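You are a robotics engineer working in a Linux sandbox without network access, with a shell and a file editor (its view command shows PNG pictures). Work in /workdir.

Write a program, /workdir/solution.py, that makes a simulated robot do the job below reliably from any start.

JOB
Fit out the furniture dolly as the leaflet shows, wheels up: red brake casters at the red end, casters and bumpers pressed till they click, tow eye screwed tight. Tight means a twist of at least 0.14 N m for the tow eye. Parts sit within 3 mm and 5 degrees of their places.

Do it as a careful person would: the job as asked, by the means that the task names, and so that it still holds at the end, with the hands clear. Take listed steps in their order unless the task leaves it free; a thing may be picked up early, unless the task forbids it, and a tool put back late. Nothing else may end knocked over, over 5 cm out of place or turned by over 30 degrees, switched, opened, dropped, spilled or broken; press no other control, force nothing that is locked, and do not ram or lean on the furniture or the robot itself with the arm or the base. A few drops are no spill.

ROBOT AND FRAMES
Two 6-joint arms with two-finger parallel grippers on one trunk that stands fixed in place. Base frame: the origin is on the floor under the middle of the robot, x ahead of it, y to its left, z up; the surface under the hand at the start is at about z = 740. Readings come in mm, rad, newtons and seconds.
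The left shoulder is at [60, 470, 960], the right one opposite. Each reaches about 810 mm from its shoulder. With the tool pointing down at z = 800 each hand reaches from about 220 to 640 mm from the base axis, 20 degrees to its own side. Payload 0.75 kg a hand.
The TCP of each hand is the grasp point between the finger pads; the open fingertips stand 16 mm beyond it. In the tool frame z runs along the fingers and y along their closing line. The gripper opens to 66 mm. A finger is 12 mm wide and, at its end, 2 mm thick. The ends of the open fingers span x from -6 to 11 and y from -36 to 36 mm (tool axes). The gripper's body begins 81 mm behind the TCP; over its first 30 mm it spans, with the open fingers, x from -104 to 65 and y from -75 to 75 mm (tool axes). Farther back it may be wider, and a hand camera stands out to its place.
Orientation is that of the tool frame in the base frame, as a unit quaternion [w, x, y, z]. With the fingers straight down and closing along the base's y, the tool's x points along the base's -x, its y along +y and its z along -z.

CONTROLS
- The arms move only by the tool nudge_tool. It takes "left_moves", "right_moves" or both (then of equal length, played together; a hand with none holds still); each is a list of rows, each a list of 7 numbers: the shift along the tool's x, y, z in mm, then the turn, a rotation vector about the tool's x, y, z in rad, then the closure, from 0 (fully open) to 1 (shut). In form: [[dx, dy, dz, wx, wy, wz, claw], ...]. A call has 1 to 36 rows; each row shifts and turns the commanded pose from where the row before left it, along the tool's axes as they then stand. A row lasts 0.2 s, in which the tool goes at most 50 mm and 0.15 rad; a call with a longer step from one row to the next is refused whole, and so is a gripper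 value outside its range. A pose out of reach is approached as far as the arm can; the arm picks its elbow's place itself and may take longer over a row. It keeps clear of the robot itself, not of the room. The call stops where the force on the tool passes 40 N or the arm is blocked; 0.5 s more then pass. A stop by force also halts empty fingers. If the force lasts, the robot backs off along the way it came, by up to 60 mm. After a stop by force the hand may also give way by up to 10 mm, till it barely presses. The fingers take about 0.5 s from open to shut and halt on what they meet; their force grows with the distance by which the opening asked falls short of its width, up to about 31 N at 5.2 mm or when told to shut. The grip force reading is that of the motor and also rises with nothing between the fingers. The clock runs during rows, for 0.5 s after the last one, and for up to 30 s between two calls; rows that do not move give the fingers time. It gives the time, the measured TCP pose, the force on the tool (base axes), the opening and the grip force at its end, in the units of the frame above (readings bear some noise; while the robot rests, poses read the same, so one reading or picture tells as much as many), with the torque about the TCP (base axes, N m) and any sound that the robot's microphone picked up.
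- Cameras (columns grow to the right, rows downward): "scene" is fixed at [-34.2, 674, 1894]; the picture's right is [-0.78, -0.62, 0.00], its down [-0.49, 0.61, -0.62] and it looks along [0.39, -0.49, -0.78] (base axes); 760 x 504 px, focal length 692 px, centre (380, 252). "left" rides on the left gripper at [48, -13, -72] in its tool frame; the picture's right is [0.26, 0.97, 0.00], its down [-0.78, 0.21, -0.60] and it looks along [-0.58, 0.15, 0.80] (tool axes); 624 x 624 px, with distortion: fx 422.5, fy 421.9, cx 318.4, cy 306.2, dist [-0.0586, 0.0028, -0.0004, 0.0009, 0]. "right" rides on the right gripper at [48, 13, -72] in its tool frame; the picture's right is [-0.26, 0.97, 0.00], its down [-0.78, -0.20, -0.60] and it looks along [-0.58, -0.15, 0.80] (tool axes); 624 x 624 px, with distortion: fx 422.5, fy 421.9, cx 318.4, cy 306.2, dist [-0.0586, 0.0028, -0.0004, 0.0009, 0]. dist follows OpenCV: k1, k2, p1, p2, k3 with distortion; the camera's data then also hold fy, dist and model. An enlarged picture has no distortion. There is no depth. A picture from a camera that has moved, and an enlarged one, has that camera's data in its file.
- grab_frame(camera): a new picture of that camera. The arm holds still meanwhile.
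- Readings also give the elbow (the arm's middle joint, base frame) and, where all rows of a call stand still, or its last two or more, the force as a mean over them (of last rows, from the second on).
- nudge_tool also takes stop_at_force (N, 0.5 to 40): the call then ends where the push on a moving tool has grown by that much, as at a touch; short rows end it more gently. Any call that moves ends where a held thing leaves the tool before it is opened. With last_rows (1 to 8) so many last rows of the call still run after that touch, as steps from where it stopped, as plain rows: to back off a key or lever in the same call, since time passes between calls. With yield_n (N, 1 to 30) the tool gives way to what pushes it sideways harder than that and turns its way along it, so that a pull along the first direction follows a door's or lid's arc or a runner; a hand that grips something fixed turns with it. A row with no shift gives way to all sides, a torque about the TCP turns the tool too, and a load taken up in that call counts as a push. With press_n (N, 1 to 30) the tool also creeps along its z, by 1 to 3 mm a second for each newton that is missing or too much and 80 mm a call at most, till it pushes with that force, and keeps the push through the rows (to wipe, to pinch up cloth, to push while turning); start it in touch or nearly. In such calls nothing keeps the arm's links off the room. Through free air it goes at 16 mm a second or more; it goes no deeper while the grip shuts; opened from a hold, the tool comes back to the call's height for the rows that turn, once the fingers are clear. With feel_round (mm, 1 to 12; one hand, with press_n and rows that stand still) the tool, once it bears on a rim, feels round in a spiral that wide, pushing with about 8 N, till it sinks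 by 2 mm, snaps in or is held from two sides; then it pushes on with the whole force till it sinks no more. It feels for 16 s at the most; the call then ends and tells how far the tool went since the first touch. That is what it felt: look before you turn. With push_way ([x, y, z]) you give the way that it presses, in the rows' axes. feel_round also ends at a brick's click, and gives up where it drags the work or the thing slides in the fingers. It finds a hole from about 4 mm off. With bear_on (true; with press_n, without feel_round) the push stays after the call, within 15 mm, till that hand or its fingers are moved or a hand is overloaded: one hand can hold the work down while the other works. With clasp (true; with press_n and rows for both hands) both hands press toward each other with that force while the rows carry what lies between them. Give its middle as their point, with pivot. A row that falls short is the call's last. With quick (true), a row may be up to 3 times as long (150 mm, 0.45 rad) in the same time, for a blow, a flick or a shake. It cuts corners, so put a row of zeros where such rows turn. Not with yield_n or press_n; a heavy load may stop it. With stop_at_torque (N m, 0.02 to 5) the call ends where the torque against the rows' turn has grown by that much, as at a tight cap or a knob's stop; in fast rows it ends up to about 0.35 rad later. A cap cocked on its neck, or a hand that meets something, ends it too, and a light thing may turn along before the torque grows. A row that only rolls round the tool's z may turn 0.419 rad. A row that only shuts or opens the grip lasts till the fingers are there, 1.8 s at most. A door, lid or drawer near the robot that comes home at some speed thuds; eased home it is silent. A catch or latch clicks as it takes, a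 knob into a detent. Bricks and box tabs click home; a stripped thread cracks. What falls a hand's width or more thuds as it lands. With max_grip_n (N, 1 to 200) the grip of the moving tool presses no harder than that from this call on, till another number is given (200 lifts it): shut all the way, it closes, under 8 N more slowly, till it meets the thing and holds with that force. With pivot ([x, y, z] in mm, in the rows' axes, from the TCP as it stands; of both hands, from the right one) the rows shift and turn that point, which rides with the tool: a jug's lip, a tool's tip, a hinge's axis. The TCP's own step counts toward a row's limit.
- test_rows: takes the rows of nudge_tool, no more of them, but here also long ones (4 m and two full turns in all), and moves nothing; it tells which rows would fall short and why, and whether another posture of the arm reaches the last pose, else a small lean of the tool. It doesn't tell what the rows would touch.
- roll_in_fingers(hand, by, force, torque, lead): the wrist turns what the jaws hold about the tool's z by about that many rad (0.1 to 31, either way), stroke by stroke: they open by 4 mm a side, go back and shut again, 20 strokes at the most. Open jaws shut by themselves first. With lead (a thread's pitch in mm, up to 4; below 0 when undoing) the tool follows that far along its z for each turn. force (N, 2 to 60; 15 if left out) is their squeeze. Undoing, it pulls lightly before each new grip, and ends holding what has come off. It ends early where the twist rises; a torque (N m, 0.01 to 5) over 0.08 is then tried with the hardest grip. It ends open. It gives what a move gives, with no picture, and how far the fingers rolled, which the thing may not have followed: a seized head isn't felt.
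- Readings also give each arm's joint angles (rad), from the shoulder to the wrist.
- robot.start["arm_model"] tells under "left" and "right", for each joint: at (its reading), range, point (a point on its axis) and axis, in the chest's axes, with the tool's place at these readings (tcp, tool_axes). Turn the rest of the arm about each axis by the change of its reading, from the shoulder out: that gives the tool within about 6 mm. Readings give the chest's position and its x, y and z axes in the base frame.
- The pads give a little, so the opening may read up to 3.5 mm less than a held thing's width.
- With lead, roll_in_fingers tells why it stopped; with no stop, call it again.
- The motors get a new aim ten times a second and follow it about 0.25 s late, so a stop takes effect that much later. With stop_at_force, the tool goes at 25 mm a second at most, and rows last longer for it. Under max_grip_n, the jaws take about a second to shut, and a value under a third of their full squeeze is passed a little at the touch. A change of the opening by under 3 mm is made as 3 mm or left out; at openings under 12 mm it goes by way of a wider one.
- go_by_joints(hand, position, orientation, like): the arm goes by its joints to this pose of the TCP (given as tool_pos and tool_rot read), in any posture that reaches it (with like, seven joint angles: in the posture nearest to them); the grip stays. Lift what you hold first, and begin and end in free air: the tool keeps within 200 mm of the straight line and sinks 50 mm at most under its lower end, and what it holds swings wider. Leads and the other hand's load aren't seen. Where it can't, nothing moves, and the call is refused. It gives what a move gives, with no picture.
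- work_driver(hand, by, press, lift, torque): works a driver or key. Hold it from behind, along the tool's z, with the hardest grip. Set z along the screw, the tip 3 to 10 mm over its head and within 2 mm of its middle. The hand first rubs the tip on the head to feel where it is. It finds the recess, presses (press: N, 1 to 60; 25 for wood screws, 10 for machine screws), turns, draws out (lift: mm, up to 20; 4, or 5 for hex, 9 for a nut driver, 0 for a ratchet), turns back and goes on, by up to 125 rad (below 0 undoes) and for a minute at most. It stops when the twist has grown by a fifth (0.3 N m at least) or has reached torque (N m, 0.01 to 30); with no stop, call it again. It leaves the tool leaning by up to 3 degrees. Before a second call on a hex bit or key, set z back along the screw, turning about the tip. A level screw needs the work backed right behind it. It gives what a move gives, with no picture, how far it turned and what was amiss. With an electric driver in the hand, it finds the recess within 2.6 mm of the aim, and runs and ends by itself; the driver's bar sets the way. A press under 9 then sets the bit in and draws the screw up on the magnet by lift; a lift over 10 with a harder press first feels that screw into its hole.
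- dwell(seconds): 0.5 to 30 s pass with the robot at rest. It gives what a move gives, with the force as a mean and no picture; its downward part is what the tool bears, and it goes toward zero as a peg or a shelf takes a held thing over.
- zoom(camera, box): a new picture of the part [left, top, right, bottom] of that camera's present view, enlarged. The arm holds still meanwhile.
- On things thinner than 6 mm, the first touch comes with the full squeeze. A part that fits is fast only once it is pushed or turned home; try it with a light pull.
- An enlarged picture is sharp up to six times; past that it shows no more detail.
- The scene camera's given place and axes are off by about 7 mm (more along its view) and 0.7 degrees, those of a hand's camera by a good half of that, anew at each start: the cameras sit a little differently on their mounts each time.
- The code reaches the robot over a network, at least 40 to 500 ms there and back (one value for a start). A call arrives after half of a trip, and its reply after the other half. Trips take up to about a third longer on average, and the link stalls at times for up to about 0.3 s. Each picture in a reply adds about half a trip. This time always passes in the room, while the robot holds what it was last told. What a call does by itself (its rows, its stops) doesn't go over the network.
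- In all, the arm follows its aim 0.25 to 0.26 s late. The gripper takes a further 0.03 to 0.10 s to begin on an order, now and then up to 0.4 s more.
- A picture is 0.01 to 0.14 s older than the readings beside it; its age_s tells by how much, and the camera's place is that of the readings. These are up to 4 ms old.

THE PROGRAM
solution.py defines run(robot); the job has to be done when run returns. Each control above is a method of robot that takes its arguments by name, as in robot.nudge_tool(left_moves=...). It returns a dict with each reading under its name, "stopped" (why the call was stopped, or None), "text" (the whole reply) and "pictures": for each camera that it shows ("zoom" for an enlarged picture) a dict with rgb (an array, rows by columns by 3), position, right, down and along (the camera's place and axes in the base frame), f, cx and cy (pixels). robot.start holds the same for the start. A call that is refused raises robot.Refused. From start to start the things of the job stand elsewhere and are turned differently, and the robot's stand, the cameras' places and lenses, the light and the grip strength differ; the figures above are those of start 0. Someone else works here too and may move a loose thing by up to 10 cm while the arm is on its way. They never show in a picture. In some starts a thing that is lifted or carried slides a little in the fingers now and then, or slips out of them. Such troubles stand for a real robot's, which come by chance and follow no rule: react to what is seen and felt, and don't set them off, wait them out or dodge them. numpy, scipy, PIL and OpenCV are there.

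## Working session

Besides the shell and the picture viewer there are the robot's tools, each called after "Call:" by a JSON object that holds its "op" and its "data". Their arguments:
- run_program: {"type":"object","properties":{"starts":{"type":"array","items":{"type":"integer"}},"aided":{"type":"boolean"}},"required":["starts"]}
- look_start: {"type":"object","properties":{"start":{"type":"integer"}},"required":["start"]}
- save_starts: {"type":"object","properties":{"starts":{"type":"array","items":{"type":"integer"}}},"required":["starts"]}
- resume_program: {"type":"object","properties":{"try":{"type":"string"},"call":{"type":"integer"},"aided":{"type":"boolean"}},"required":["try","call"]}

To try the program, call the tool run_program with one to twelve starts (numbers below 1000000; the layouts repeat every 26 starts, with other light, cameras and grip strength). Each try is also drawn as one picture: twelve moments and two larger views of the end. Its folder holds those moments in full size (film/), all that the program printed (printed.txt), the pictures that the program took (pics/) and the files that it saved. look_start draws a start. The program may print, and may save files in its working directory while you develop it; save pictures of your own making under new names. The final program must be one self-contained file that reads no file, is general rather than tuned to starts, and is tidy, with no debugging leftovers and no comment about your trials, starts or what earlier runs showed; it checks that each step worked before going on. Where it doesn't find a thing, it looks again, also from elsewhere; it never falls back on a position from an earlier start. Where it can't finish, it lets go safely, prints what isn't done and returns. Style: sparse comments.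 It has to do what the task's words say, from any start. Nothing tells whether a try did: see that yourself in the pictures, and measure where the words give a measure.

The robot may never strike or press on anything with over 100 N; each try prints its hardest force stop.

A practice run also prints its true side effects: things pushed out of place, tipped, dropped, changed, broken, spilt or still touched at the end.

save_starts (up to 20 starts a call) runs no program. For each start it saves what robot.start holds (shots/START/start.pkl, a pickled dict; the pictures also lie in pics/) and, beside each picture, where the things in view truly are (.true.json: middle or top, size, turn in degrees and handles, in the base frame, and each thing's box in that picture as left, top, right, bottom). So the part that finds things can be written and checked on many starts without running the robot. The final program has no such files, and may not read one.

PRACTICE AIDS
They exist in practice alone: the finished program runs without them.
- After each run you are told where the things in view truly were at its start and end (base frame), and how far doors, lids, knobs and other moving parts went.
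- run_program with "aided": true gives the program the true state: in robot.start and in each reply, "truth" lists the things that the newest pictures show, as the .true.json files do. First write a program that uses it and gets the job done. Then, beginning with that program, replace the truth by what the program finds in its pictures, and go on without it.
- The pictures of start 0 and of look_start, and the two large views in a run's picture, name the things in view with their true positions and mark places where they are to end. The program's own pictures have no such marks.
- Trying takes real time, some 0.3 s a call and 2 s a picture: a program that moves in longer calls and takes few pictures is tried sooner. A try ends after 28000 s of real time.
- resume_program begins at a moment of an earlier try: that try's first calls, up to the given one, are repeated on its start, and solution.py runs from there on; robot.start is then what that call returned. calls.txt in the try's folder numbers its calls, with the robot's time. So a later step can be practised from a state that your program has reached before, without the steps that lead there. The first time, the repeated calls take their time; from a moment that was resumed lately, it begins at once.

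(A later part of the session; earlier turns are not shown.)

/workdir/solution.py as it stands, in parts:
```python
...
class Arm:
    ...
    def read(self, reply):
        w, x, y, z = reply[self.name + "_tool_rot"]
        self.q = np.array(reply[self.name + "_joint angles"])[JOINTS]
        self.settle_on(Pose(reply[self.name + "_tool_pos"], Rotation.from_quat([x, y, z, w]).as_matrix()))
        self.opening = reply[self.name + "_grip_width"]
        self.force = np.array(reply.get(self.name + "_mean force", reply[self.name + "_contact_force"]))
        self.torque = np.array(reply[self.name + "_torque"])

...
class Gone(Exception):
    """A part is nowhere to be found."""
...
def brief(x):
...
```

```bash
cd /workdir; ls; wc -l src/*.py
```

```text
__pycache__
exp
pics
runs
shots
solution.py
src
start0
tools
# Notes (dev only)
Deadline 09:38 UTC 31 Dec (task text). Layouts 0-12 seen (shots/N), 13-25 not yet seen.
   160 src/a_geom.py
   258 src/b_model.py
    87 src/c_parts.py
   187 src/d_arm.py
   203 src/e_body.py
   213 src/f_search.py
   243 src/g_world.py
   365 src/h_plan.py
   333 src/i_eyes.py
   410 src/j_hands.py
   171 src/k_job.py
  2630 total
```

```bash
cd /workdir
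cat tools/mk.sh; tools/mk.sh; wc -l solution.py; python -c "import ast;ast.parse(open('solution.py').read())"; cp -r src /tmp/src_020; ls runs | tail -30
```

```text
#!/bin/bash
# mk.sh [python line...] : dev build
cd /workdir; cat src/[a-x]_*.py exp/trace.py > solution.py; for l in "$@"; do echo "$l" >> solution.py; done; python3 -m py_compile solution.py; python3 -m pyflakes solution.py 2>/dev/null | head
2777 solution.py
015_start2
015_start3
015_start7
015_start9
016_start3
016_start7
017_start0
017_start12
017_start3
017_start4
017_start6
017_start9
018_start26
018_start29
018_start30
018_start31
018_start32
018_start34
019_start26
019_start34
019_start53
019_start54
019_start55
019_start56
019_start57
019_start58
019_start59
019_start61
019_start62
019_start63
```

```bash
cd /workdir; cat src/k_job.py src/j_hands.py
```

```text
# ---------------------------------------------------------------- the job

    """A part is nowhere to be found."""


class Job(Fitter):
    def __init__(self, robot):
        super().__init__(robot)
        self.steps = leaflet_steps()

    def open_seats(self):
        return [seat for step in self.steps for seat in step if not seat.thing]

    def bring(self, thing, goals, finish, mounting=True):
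        """Carry a part to one of the poses that `goals` gives and do `finish` there."""
        if thing not in map(self.carried, HANDS) and self.loads:
            self.empty_hands()
        for _ in range(9):
            if not self.loads:
                self.take(thing, goals, mounting)
            hand = next(iter(self.loads))
            arm = self.arms[hand]
            cost, step, pose, taken = Route(self.world, thing, goals(), mounting, self.loads[hand][1]).next(hand)
            if not np.isfinite(cost):
                break
            self.make_room_for(arm)
            with contextlib.suppress(Slid):
                if step == "goal":
                    return finish(arm, pose)
                if step == "rest":
                    self.set_down(arm, pose)
                else:
                    self.hand_over(arm, pose, taken)
        raise Trouble(f"there is no way for the {thing.kind}")

    def cheapest(self, seat):
        """The loose part that is easiest to bring to a seat, and the cost of that."""
        frame = self.body.frame
        things = self.world.loose(seat.kind)
        begun = [thing for thing in things if norm((thing.pose.p - frame @ seat.point)[:2]) < 12]
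        things = [thing for thing in things if thing in map(self.carried, HANDS)] or begun or things
        routes = [Route(self.world, thing, seat.goals(frame)) for thing in things]
        costs = [route.taking()[0] for route in routes]
        if min(costs) > RELAY + 1:
            costs = [route.first()[0] for route in routes]
        return min(costs) if borne(self.world, stacked([frame]), seat.point)[0] else np.inf, routes[np.argmin(costs)].thing

    def shift_frame(self, seat, cost):
        """Move the frame if that makes a seat much easier to fill; tells whether it did."""
        body, world, slot = self.body, self.world, Body.SLOTS["frame"]
        here = body.state[slot].copy()
        for shift in itertools.islice(shifts_for(world, seat, [other for other in self.open_seats() if other is not seat]), 10):
            if shift.find_grips(world) > 10:
                continue
            body.state[slot] = (*shift.path[-1].p[:2], shift.path[-1].yaw)
            gain = min(cost, TOO_HARD) - self.cheapest(seat)[0] - RELAY * (1 + len(shift.in_the_way))
            body.state[slot] = here
            if gain > 0:
                for thing in shift.in_the_way:
                    places = world.on_table(thing, avoid=shift.swept(), count=30)
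                    places += [pose for hole in world.holes(thing.kind) if world.block_under(hole) for pose in spun(Pose(hole), 30)]
                    if not places:
                        raise Trouble("there is no room on the table")
                    self.bring(thing, lambda: places, self.set_down, mounting=False)
                self.slide_frame(shift)
                return True
        return False

    def next_seat(self, step):
        """The farthest seat first, so that nothing is in the way; of the bumpers the nearer, before the frame is moved."""
        def distance(seat):
            parts = self.world.loose(seat.kind)
            arms = [self.nearer_arm(thing.middle) for thing in parts]
            return min(norm(self.body.frame @ seat.point - arm.shoulder) for arm in arms)

        return (min if step[0].kind == "bumper" else max)((seat for seat in step if not seat.thing), key=distance)

    def fill_one(self, step):
        kind = step[0].kind
        if self.last_seen is not None:
            self.search(PARTS, [], [])
        for _ in range(2):
            if not self.world.loose(kind):
                self.search([kind], [], [])
        if not self.world.loose(kind):
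            raise Gone(f"no {kind} is to be found")
        seat = self.next_seat(step)
        cost, thing = self.cheapest(seat)
        if cost > 7.5 and not self.loads and self.shift_frame(seat, cost):
            return
        if not borne(self.world, stacked([self.body.frame]), seat.point)[0]:
            raise Trouble("the frame overhangs the table")
        fit = {"bushing": self.drop_in, "eye": self.screw_in}.get(kind, self.press_home)
        if kind == "eye" and not self.loads and norm(thing.pose.p - self.body.frame @ seat.point) < 12:
            done = self.screw_on(thing, seat)
        else:
            done = self.bring(thing, lambda: seat.goals(self.body.frame), lambda arm, goal: fit(arm, goal, seat))
        if done:
            seat.thing, thing.fitted = thing, True
            thing.place(flat(*seat.point[:2], (self.body.frame.inv() @ thing.pose).yaw, seat.point[2]), self.body)

    def empty_hands(self):
        """After trouble: note a part that has slipped out, put down one that is still held, and come up."""
        body, world = self.body, self.world
        for hand, (thing, grip) in list(self.loads.items()):
            arm = self.arms[hand]
            body.play({arm: arm.still(2)})
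            if arm.opening < grip.width - 4.5:
                self.last_seen = self.held_pose(arm).p * (1, 1, 0) + EZ * TABLE
                world.things.remove(thing)
                del self.loads[hand]
            else:
                body.follow({arm: [arm.tool.moved(EZ * 35)]})
                self.lay_down(arm)
        body.grip(OPENING, *self.arms.values())
        body.follow({arm: [arm.tool.moved(EZ * np.clip(890 - arm.tool.p[2], 0, 60))] for arm in self.arms.values()})

    def lay_down(self, arm):
        """Put the held part back, or on the table in a way that it rests, or else as it is held."""
        thing, grip = self.loads[arm.name]
        stances = LOOKS[thing.kind].stances[thing.kind in CASTERS:] + [resting(thing.kind, -self.held_pose(arm).R[2])]
        relief = Relief(self.world.heights(thing))
        back = [thing.pose] * bool(not thing.body or self.world.in_hole(thing, thing.pose))
        for poses in itertools.chain([back], (self.world.on_table(thing, [stance], arms=[arm]) for stance in stances)):
            cost = relief.cost(arm, poses, [grip.narrowed()])[:, 0] if poses else [np.inf]
            if np.isfinite(min(cost)):
                self.make_room_for(arm)
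                with contextlib.suppress(Trouble, Slid):
                    return self.set_down(arm, poses[np.argmin(cost)])
                if arm.opening < grip.width - 4.5:
                    break
                self.body.follow({arm: [arm.tool.moved(EZ * 35)]})
        raise Trouble(f"the {thing.kind} cannot be put down")

    def work(self):
        self.survey()
        for step in self.steps:
            for _ in range(6 + 4 * len(step)):
                if all(seat.thing for seat in step):
                    break
                try:
                    self.fill_one(step)
                except Trouble as trouble:
                    self.recover(trouble)
            if not all(seat.thing for seat in step):
                return

    def recover(self, trouble):
        for _ in range(3):
            with contextlib.suppress(Trouble):
                if isinstance(trouble, Lost):
                    self.body.follow({arm: [arm.tool.moved(EZ * np.clip(900 - arm.tool.p[2], 0, 70))] for arm in self.arms.values()})
                    self.find_anew()
                self.empty_hands()
                return


def run(robot):
    job = Job(robot)
    try:
        job.work()
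    except (Trouble, Gone, robot.Refused) as trouble:
        print("Stopped:", trouble)
    with contextlib.suppress(Trouble, robot.Refused):
        job.empty_hands()
        job.send(WAIT)
    left = [seat.name for seat in job.open_seats()]
    print("Not done: " + "; ".join(left) if left else "The dolly is fitted out.")


# ---------------------------------------------------------------- taking, placing, pressing and screwing

# How far a part enters its seat, and how far its leading end lies below its origin.
ENTRY = {"bumper": PIN_HEIGHT, "bushing": SHANK, "eye": EYE_SHANK, "plain caster": STEM, "brake caster": STEM}
TIP = {**ENTRY, "bumper": 0.0}
HOVER, RISE = 5.0, 6.0                     # how far over its hole a part is lined up, and the run-up above that
DITHER = [(r * math.cos(a * DEG), r * math.sin(a * DEG)) for r, angles in ((0, (0, 0)), (1.6, (0, 180, 90, 270)), (0, (0,)),
                                                                           (3, (30, 210, 90, 270, 150, 330))) for a in angles]
BEARING = 5.8                              # N as read; with less, a hand that stands still is only held by its joints' friction
PRESSES = (11, 17, 22, 27, 32)             # N, one after the other until the part clicks
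TIGHT = 0.42                               # N m as read, the joint's friction included
PITCH = 1.25


class Slid(Exception):
    """The part has moved in the fingers so far that its way has to be planned anew."""


class Lost(Trouble):
    """The frame or a block is not where it was."""


class Fitter(Looker):
    def take(self, thing, goals, mounting):
        """Pick a part up by the hand and grip that suit where it is going."""
        body, world = self.body, self.world
        cost, hand, grip, spin = Route(world, thing, goals(), mounting).first()
        arm = self.arms[hand] if np.isfinite(cost) else self.nearer_arm(thing.middle)
        picture = self.overlook(arm, thing.middle, like=(thing.pose @ spin @ grip.tool).R)
        self.review(picture)
        self.confirm(picture, thing)
        cost, hand, grip, spin = Route(world, thing, goals(), mounting).first()
        if not np.isfinite(cost):
            raise Trouble(f"the {thing.kind} cannot be reached")
        arm = self.arms[hand]
        self.make_room_for(arm)
        target = thing.pose @ spin @ grip.tool
        wide = Relief(world.heights(thing)).cost(arm, [thing.pose.moved(EZ * 14) @ spin], [Grip(grip.tool, OPENING)])[0, 0] < 0.4
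        arm.claw = 0.0 if wide else 1 - grip.gape / OPENING
        body.follow({arm: self.way_to(arm, target.moved(EZ * 41)) + [target.moved(EZ * 16)]})
        fit = self.see(body.photo(hand), thing, 9)
        thing.failed.append((hand, target.R))
        if not good(thing.kind, fit):
            body.follow({arm: [arm.tool.moved(EZ * 40)]})
            raise Trouble(f"the {thing.kind} is not between the fingers")
        world.settle(thing, fit.pose)
        target = thing.pose @ spin @ grip.tool
        arm.claw = 1 - grip.gape / OPENING
        body.follow({arm: [target.moved(EZ * 10), target]})
        body.trim(arm, target, PINCH, sideways=1.3)
        body.grip(0, arm)
        if abs(arm.opening - grip.width) > 3.5:
            body.grip(grip.gape, arm)
            body.follow({arm: [arm.tool.moved(EZ * 50)]})
            raise Trouble(f"the {thing.kind} was not gripped well")
        self.loads[hand] = thing, grip.slid(grip.tool @ Pose((target.inv() @ arm.tool).p * (1, 0, 1)))
        upright = tilt_of(thing.pose.R) < 20 * DEG
        body.follow({arm: [arm.tool.moved(EZ * (ENTRY[thing.kind] + 14 if upright else 35))]})
        self.check_load(arm, body.photo(hand))
        thing.failed.pop()

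    def let_go(self, arm, pose):
        thing, grip = self.loads.pop(arm.name)
        self.body.grip(grip.gape, arm)
        self.world.settle(thing, pose)
        self.body.follow({arm: [arm.tool.moved(EZ * 30 - arm.tool.R[:, 2] * 18)]})

    def hold_at(self, arm, pose):
        """The tool's pose that has the held part at this pose. An upright eye is held plumb, to be turned."""
        thing, grip = self.loads[arm.name]
        tool = pose @ grip.tool
        if thing.kind == "eye" and np.isfinite(grip.mount_cost) and tilt_of(pose.R) < DEG:
            return tool.turned(swing(tool.R[:, 2], -EZ), pose @ (-EZ * EYE_SHANK))
        return tool

    def held_pose(self, arm):
        return arm.tool @ self.loads[arm.name][1].tool.inv()

    def height_over(self, arm, goal):
        return self.held_pose(arm).p[2] - goal.p[2]

    def lower(self, arm, goal, height, force=0.0, rise=0.0):
        """Lead the held part to a height over its goal, first up by `rise`, and push; gives the height that it got to."""
        start = self.height_over(arm, goal) + rise
        steps = np.linspace(start, height, 2 + int(abs(start - height) / 5))
        path = [arm.solve(self.hold_at(arm, goal.moved(EZ * step))) for step in ([start, *steps] if rise else steps[1:])]
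        return self.push_along(arm, goal, path, force)

    def push_along(self, arm, goal, path, force):
        stopped = self.body.play({arm: arm.rows(path, -EZ * force, self.held_pose(arm).p) + arm.still(2)})
        if stopped and "left the tool" in stopped:
            raise Trouble(stopped)
        return self.height_over(arm, goal)

    def stir(self, arm, goal):
        """Push lightly while the waist and the wrist lead the part's tip round a small circle."""
        tip = self.held_pose(arm) @ (-EZ * TIP[self.carried(arm.name).kind])
        steer = np.linalg.pinv(arm.jacobian(arm.q, tip)[:2] * (1, 0, 0, 1, 1, 0))
        circle = [2.2 * vec(math.cos(angle), math.sin(angle)) for angle in np.arange(12) * math.pi / 6]
        return self.push_along(arm, goal, [arm.q + steer @ shift for shift in [*circle, vec(0, 0)]], 2)

    def wriggle(self, arm, goal):
        """Turn the held part a little about its axis, where it is; gives the goal turned likewise."""
        thing, grip = self.loads[arm.name]
        held, angles = self.held_pose(arm), vec(-1.25, 1.25, -1, 1, -0.5, 0.5) * TWIST * DEG
        cost = Relief(self.world.heights(thing)).cost(arm, [goal.turned(turn(EZ * angle)) for angle in angles], [grip.narrowed()], 0)[:, 0]
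        if not np.isfinite(cost.min()):
            return goal
        spins = turns(EZ, np.linspace(0, angles[(cost + 1 / np.abs(angles)).argmin()], 9)[1:])
        self.push_along(arm, goal, [arm.solve(self.hold_at(arm, held.turned(R))) for R in spins], 1.5)
        return goal.turned(spins[-1])

    def feel_down(self, arm, goal, height, gently=False):
        """Lower the held part a little at a time, until it is at a height or rests on something; gives its height."""
        at, stalls, force = self.height_over(arm, goal), 0, 0.0
        while at > height + 1 and stalls < (1 if gently else 2) and force < 7 and not (gently and arm.force[2] > 1.5 * BEARING):
            step = min(arm.stride, at - height + 1)
            before, at = at, self.lower(arm, goal, at - step, force)
            stalls, force = (0, 0.0) if before - at > 0.4 * step else (stalls + (arm.force[2] > BEARING), force + 1.5)
        return at

    def peck(self, arm, goal, rim, depth):
        """Come down on a hole's rim as rehearsed and feel on for some depth; gives the height."""
< truncated lines 297-306 >
...pose if seen else hole.block.pose)
        else:
            seen = self.check_frame(picture, doubt)
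        if self.check_load(arm, picture):
            raise Slid
        return seen

    def approach(self, arm, hole, height):
        """Stop on the way to a hole where the held part hides the least of what tells its place, and look."""
        thing, grip = self.loads[arm.name]
        picture, relief = self.body.develop(arm.name, self.body.first_pictures[arm.name]), Relief(self.world.heights(thing))
        shape, base = SHAPES[hole.block.kind if hole.block else "frame"], hole.carrier

        def blur(pose):
            tool = self.hold_at(arm, pose)
            points = pose @ part_points(thing.kind)
            if (points[:, 2] < relief.levels[1][2][0][cells_of(points)]).any():
                return np.inf
            picture.pose = tool @ arm.mount()
            edges = Edges(picture, shape, base, [(SHAPES[thing.kind], pose)])
            pixels, slopes = pixel_slopes(picture, edges, base)
            information = slopes.T @ (slopes * (edges.weight * picture.shows(pixels))[:, None])
            cov = np.linalg.inv(information + np.linalg.inv(about(spread(4, 0.5), base.p - picture.pose.p)))
            return math.sqrt(np.trace(about(cov, hole.pose.p - base.p)[:2, :2])) + 0.1 * relief.cost(arm, [pose], [grip], 0)[0, 0]

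        places = [hole.pose.moved((x, y, height + 28)) for x, y in itertools.product((0, -35, 35), repeat=2)]
        self.travel(arm, self.hold_at(arm, min(places, key=blur)))
        if not self.sight(arm, hole, 1.5):
            raise Lost("the place for a part is not where it was")
        self.body.follow({arm: [self.hold_at(arm, hole.pose.moved(EZ * rise)) for rise in (height + 22, height + 2)]})

    def line_up(self, arm, hole, height, offset):
        """Bring the held part over its hole by sight, and rehearse the way down; gives the goal aimed at."""
        for _ in range(3):
            self.sight(arm, hole)
            goal = hole.pose.moved((*offset, 0))
            want = self.hold_at(arm, goal.moved(EZ * height))
            if not np.isfinite(arm.strain(want.R, want.p)):
                raise Slid
            miss = gap(want, arm.tool)
            for _ in range(2):
                self.lower(arm, goal, height, rise=RISE)
                arm.rested_freely()
            if norm(miss[:2]) < 4 and norm(miss[3:]) < 4 * DEG:
                break
        return goal

    def enter(self, arm, goal):
        """Start the held part into its hole; gives the goal as it is felt then."""
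        kind, hole = self.carried(arm.name).kind, Hole(self.world, goal)
        rim = ENTRY[kind]
        self.approach(arm, hole, rim + HOVER)
        for offset in DITHER:
            goal = self.line_up(arm, hole, rim + HOVER, offset)
            height = self.peck(arm, goal, rim, 12)
            if height > rim - (3 if kind == "bushing" else 9):
                self.stir(arm, goal)
                height = self.feel_down(arm, goal, rim - 12)
            # A bushing that binds in its socket is eased in by a twist; pushing would wedge it.
            if kind == "bushing" and height > rim - 9:
                goal = self.wriggle(arm, goal)
                hole = Hole(self.world, Pose(hole.pose.p, goal.R))
                height = self.feel_down(arm, goal, rim - 12)
            if height < rim - 9:
                return goal.moved((self.held_pose(arm).p - goal.p) * (1, 1, 0))
            self.body.follow({arm: [self.hold_at(arm, goal.moved(EZ * (rim + HOVER + 4)))]})
        raise Trouble(f"the {kind} does not go into its hole")

    def stand_in(self, arm, goal):
        """Leave the held part standing in a hole; tells whether it was felt to go all the way down."""
        goal = self.enter(arm, goal)
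        if self.feel_down(arm, goal, 2) > 6 and self.carried(arm.name).kind == "bushing":
            goal = self.wriggle(arm, goal)
        height = self.feel_down(arm, goal, 2)
        self.let_go(arm, goal)
        return height < 6

    def set_down(self, arm, pose):
        """Leave the held part at a resting place."""
        thing = self.carried(arm.name)
        if not self.world.in_hole(thing, pose):
            self.travel(arm, self.hold_at(arm, pose.moved(EZ * 14)))
            if self.check_load(arm, self.body.photo(arm.name)):
                raise Slid
            self.body.trim(arm, self.hold_at(arm, pose.moved(EZ * 10)), sideways=3, upright=4)
            self.feel_down(arm, pose, -3, gently=True)
            self.let_go(arm, pose)
        elif thing.kind == "eye" and not self.world.block_under(pose.p):
            goal = self.start_eye(arm, Pose(self.body.frame @ INSERT, pose.R), turning=False)
            self.let_go(arm, goal.moved(EZ * 8))
        else:
            self.stand_in(arm, pose)

    def sits(self, arm, thing, seat):
        """How far above its seat a part is seen to sit; None if it is not there, or not straight."""
        picture = self.body.photo(arm.name)
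        self.check_frame(picture)
        pose = Pose(self.body.frame @ seat.point, turn(EZ * thing.pose.yaw))
        fits = [self.see(picture, thing, 3, pose.moved(EZ * rise), spread((0.7, 0.7, 4), 1.5, 6)) for rise in (0, 8, 16)]
        fit = max(fits, key=lambda fit: fit.score)
        if fit.score > GOOD_SCORE.get(thing.kind, 0.6) - 0.1 and tilt_of(fit.pose.R) < 6 * DEG and norm((fit.pose.p - pose.p)[:2]) < 3.5:
            return fit.pose.p[2] - pose.p[2]

    def drop_in(self, arm, goal, seat):
        thing = self.carried(arm.name)
        felt, height = self.stand_in(arm, goal), self.sits(arm, thing, seat)
        return felt if height is None else height < 3

    def press_home(self, arm, goal, seat):
        thing, clicks = self.carried(arm.name), self.body.clicks
        goal = self.enter(arm, goal)
        height = self.lower(arm, goal, 1, 4)
        for force in PRESSES:
            if self.body.clicks > clicks or height < -7:
                break
            height = self.lower(arm, goal, max(height - 2, 0) if height > 3 else height - 0.5, force)
        self.let_go(arm, goal)
        height = self.sits(arm, thing, seat)
        return self.body.clicks > clicks and (height is None or height < 4)

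    def start_eye(self, arm, goal, turning):
        """Put the eye's tip into the insert, and turn it till the thread takes if asked to; gives the goal as it is then."""
        hole, above = Hole(self.world, goal), EYE_SHANK + HOVER
        self.approach(arm, hole, above)
        # A touch on the rail beside the insert tells the height that the eye must sink below.
        goal = self.line_up(arm, hole, above, self.body.frame.R[:2, 0] * 12)
        rim = self.peck(arm, goal, EYE_SHANK, 9)
        for offset in DITHER:
            self.body.follow({arm: [self.hold_at(arm, pose.moved(EZ * (rim + HOVER + 4))) for pose in (goal, hole.pose)]})
            goal = self.line_up(arm, hole, rim + HOVER, offset)
            height = self.peck(arm, goal, rim, 5)
            for _ in range(2):
                if turning:
                    height = self.push_along(arm, goal, arm.rolled(2.75), 2)
                elif height > rim - 2.2:
                    self.stir(arm, goal)
                    height = self.feel_down(arm, goal, rim - 5)
            goal = flat(*goal.p[:2], self.held_pose(arm).yaw, goal.p[2])
            if height < rim - (2.8 if turning else 2.2):
                return goal
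        raise Trouble("the eye does not go into the insert")

    def screw_in(self, arm, goal, seat):
        """Start the eye's thread, then turn it half a turn at a time until it is tight."""
        body, thing = self.body, self.carried(arm.name)
        goal = min(spun(goal, 5), key=lambda pose: abs(arm.solve(self.hold_at(arm, pose))[5] * arm.signs[5] + 2.7))
        goal = self.start_eye(arm, goal, turning=True)
        del self.loads[arm.name]
        body.grip(52, arm)
        self.world.settle(thing, goal.moved(EZ * 7))
        body.follow({arm: [arm.tool.moved(EZ * 14)]})
        return self.tighten(arm, thing, seat)

    def screw_on(self, thing, seat):
        """Go on with an eye that already stands in the insert."""
        arm = self.nearer_arm(thing.pose.p)
        self.make_room_for(arm)
        self.travel(arm, Pose(thing.pose.p + EZ * 55, downward(heading(thing.pose.p - arm.shoulder))), 58)
        return self.tighten(arm, thing, seat)

    def see_eye_in(self, arm, thing, seat):
        """Find how the eye stands in the insert; gives its height, or None if it does not stand there."""
        picture = self.body.photo(arm.name)
        if not self.check_frame(picture):
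            raise Lost("the frame is not where it was")
        axis = self.body.frame @ seat.point
        guesses = [pose for rise in (0, 3.5, 7) for pose in spun(Pose(axis + EZ * rise), 8, 180)]
        fit = find_eye(picture, guesses, 1.5, self.world.scene(thing), spread((0.7, 0.7, 2.5), 1.5, 5))
        if good("eye", fit) and norm((fit.pose.p - axis)[:2]) < 3.5:
            self.world.settle(thing, flat(*axis[:2], fit.pose.yaw, fit.pose.p[2]))
            return fit.pose.p[2] - axis[2]

    def tighten(self, arm, thing, seat):
        body, height, sure = self.body, 7.0, False
        for _ in range(24):
            height = height if sure else self.see_eye_in(arm, thing, seat)
            if height is None:
                break
            # The fingers close across the ring, the wrist as far back as it goes.
            axis = body.frame @ seat.point
            holds = [Pose(axis + EZ * (height + 34.5), downward(thing.pose.yaw + k * math.pi)) for k in range(2)]
            hold = min(holds, key=lambda pose: abs(arm.solve(pose)[5] * arm.signs[5] + 1.55))
            body.follow({arm: [hold]})
            body.trim(arm, hold, sideways=1.5, upright=2.5, tries=3)
            body.grip(0, arm)
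            start, sure = arm.roll, 2.5 < arm.opening < 10
            tight = sure and self.wind(arm, min(start + math.pi, 3.0), 2.0 * (height > 6))
            body.grip(52, arm)
            height = max(height - (arm.roll - start) * PITCH / (2 * math.pi), 0)
            self.world.settle(thing, flat(*axis[:2], arm.tool.yaw if sure else thing.pose.yaw, axis[2] + height))
            if tight:
                body.follow({arm: [arm.tool.moved(EZ * 20)]})
                height, sure = self.see_eye_in(arm, thing, seat), False
                if height is None or height < 2.5:
                    body.follow({arm: [arm.tool.moved(EZ * 30)]})
                    return True
        self.last_seen = thing.middle
        self.world.things.remove(thing)
        raise Trouble("the eye does not come tight")

    def wind(self, arm, end, sink):
        """Roll the wrist on to an angle; tells whether the eye came tight before that."""
        while arm.roll < end - 0.25:
            if not self.body.play({arm: arm.rows(arm.rolled(end - arm.roll, sink)) + arm.still(1)}, stop_at_torque=0.1):
                break
            for _ in range(30):
                self.body.play({arm: arm.twist(0.022) + arm.still(1)})
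                if arm.torque[2] > TIGHT:
                    self.body.play({arm: arm.twist(-0.035) + arm.still(1)})
                    return True
                if arm.roll > 3.02:
                    break
        return False

    def hand_over(self, giver, pose, taken):
        body, taker = self.body, self.arms[OTHER[giver.name]]
        thing, given = self.loads[giver.name]
        self.make_room_for(giver)
        self.travel(giver, self.hold_at(giver, pose))
        if self.check_load(giver, body.photo(giver.name)):
            raise Slid
        target = self.held_pose(giver) @ taken.tool
        way = target.R[:, 2]
        self.travel(taker, target.moved(-way * 95 + EY * SIDE[taker.name] * 40), OPENING)
        seen = self.held_pose(giver)
        for back, play in ((55, 14), (18, 7)):
            body.follow({taker: [(seen @ taken.tool).moved(-way * back)]})
            picture = body.photo(taker.name)
            fit = locate(picture, SHAPES[thing.kind], [seen], spread(play / 2, 3), play * 3.5, backdrop=None)
            if fit.score < 0.35:
                body.follow({taker: [target.moved(-way * 95)]})
                raise Trouble(f"the {thing.kind} is not seen in the other hand")
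            seen, taker.claw = fit.pose, 1 - taken.gape / OPENING
        target = seen @ taken.tool
        body.follow({taker: [target]})
        body.trim(taker, target, PINCH, sideways=1.3)
        body.grip(0, taker)
        leaving = giver if abs(taker.opening - taken.width) < 3.5 else taker
        if leaving is giver:
            self.loads = {taker.name: (thing, taken)}
        body.grip((given if leaving is giver else taken).gape, leaving)
        back = leaving.tool.moved(-leaving.tool.R[:, 2] * 70)
        body.follow({leaving: [back, back.moved(EY * SIDE[leaving.name] * 50 + EZ * 20)]})
        self.send(WAIT, [leaving.name])
        if leaving is taker:
            raise Trouble(f"the {thing.kind} was not gripped well")
        self.check_load(taker, body.photo(taker.name))

    def slide_frame(self, shift):
        """Take the frame by its rails with both hands and draw it along the table."""
        body, arms = self.body, list(self.arms.values())
        self.make_room_for(arms[0])
        for arm in arms:
            tool = shift.grips[arm.name].tool
            self.travel(arm, (body.frame @ tool).moved(EZ * 40), OPENING)
            if not self.check_frame(body.photo(arm.name), 1.5) or norm(body.frame.p - shift.path[0].p) > 9:
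                raise Lost("the frame is not where it was")
            frame = body.frame
            body.follow({arm: [(frame @ tool).moved(EZ * 20)]})
            body.trim(arm, (frame @ tool).moved(EZ * 18), PINCH, sideways=1.2, upright=3)
            body.follow({arm: [frame @ tool]})
            body.trim(arm, frame @ tool, PINCH, sideways=2.5, upright=2.5)
        body.grip(0, *arms)
        if all(abs(arm.opening - 54) < 4 for arm in arms):
            holds = {arm: shift.path[0].inv() @ arm.tool for arm in arms}
            path = [a.toward(b, share) for a, b in zip(shift.path, shift.path[1:]) for share in (0.25, 0.5, 0.75, 1)]
            body.play({arm: arm.rows([arm.solve(frame @ holds[arm]) for frame in path]) + arm.still(2) for arm in arms})
            ends = {arm: path[-1] @ holds[arm] for arm in arms}
            body.play({arm: arm.rows([arm.solve(ends[arm].moved((ends[arm].p - arm.tool.p) * (1, 1, 0)))]) + arm.still(2) for arm in arms})
            body.play({arm: arm.rows([arm.solve(ends[arm])]) + arm.still(1) for arm in arms})
            body.reset_frame(path[-1].moved(np.mean([arm.tool.p - ends[arm].p for arm in arms], 0)), 7, 3)
        body.grip(OPENING, *arms)
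        body.follow({arm: [arm.tool.moved(EZ * 55)] for arm in arms})
        for arm in arms:
            self.see_frame(body.photo(arm.name))
        self.send(WAIT)
```

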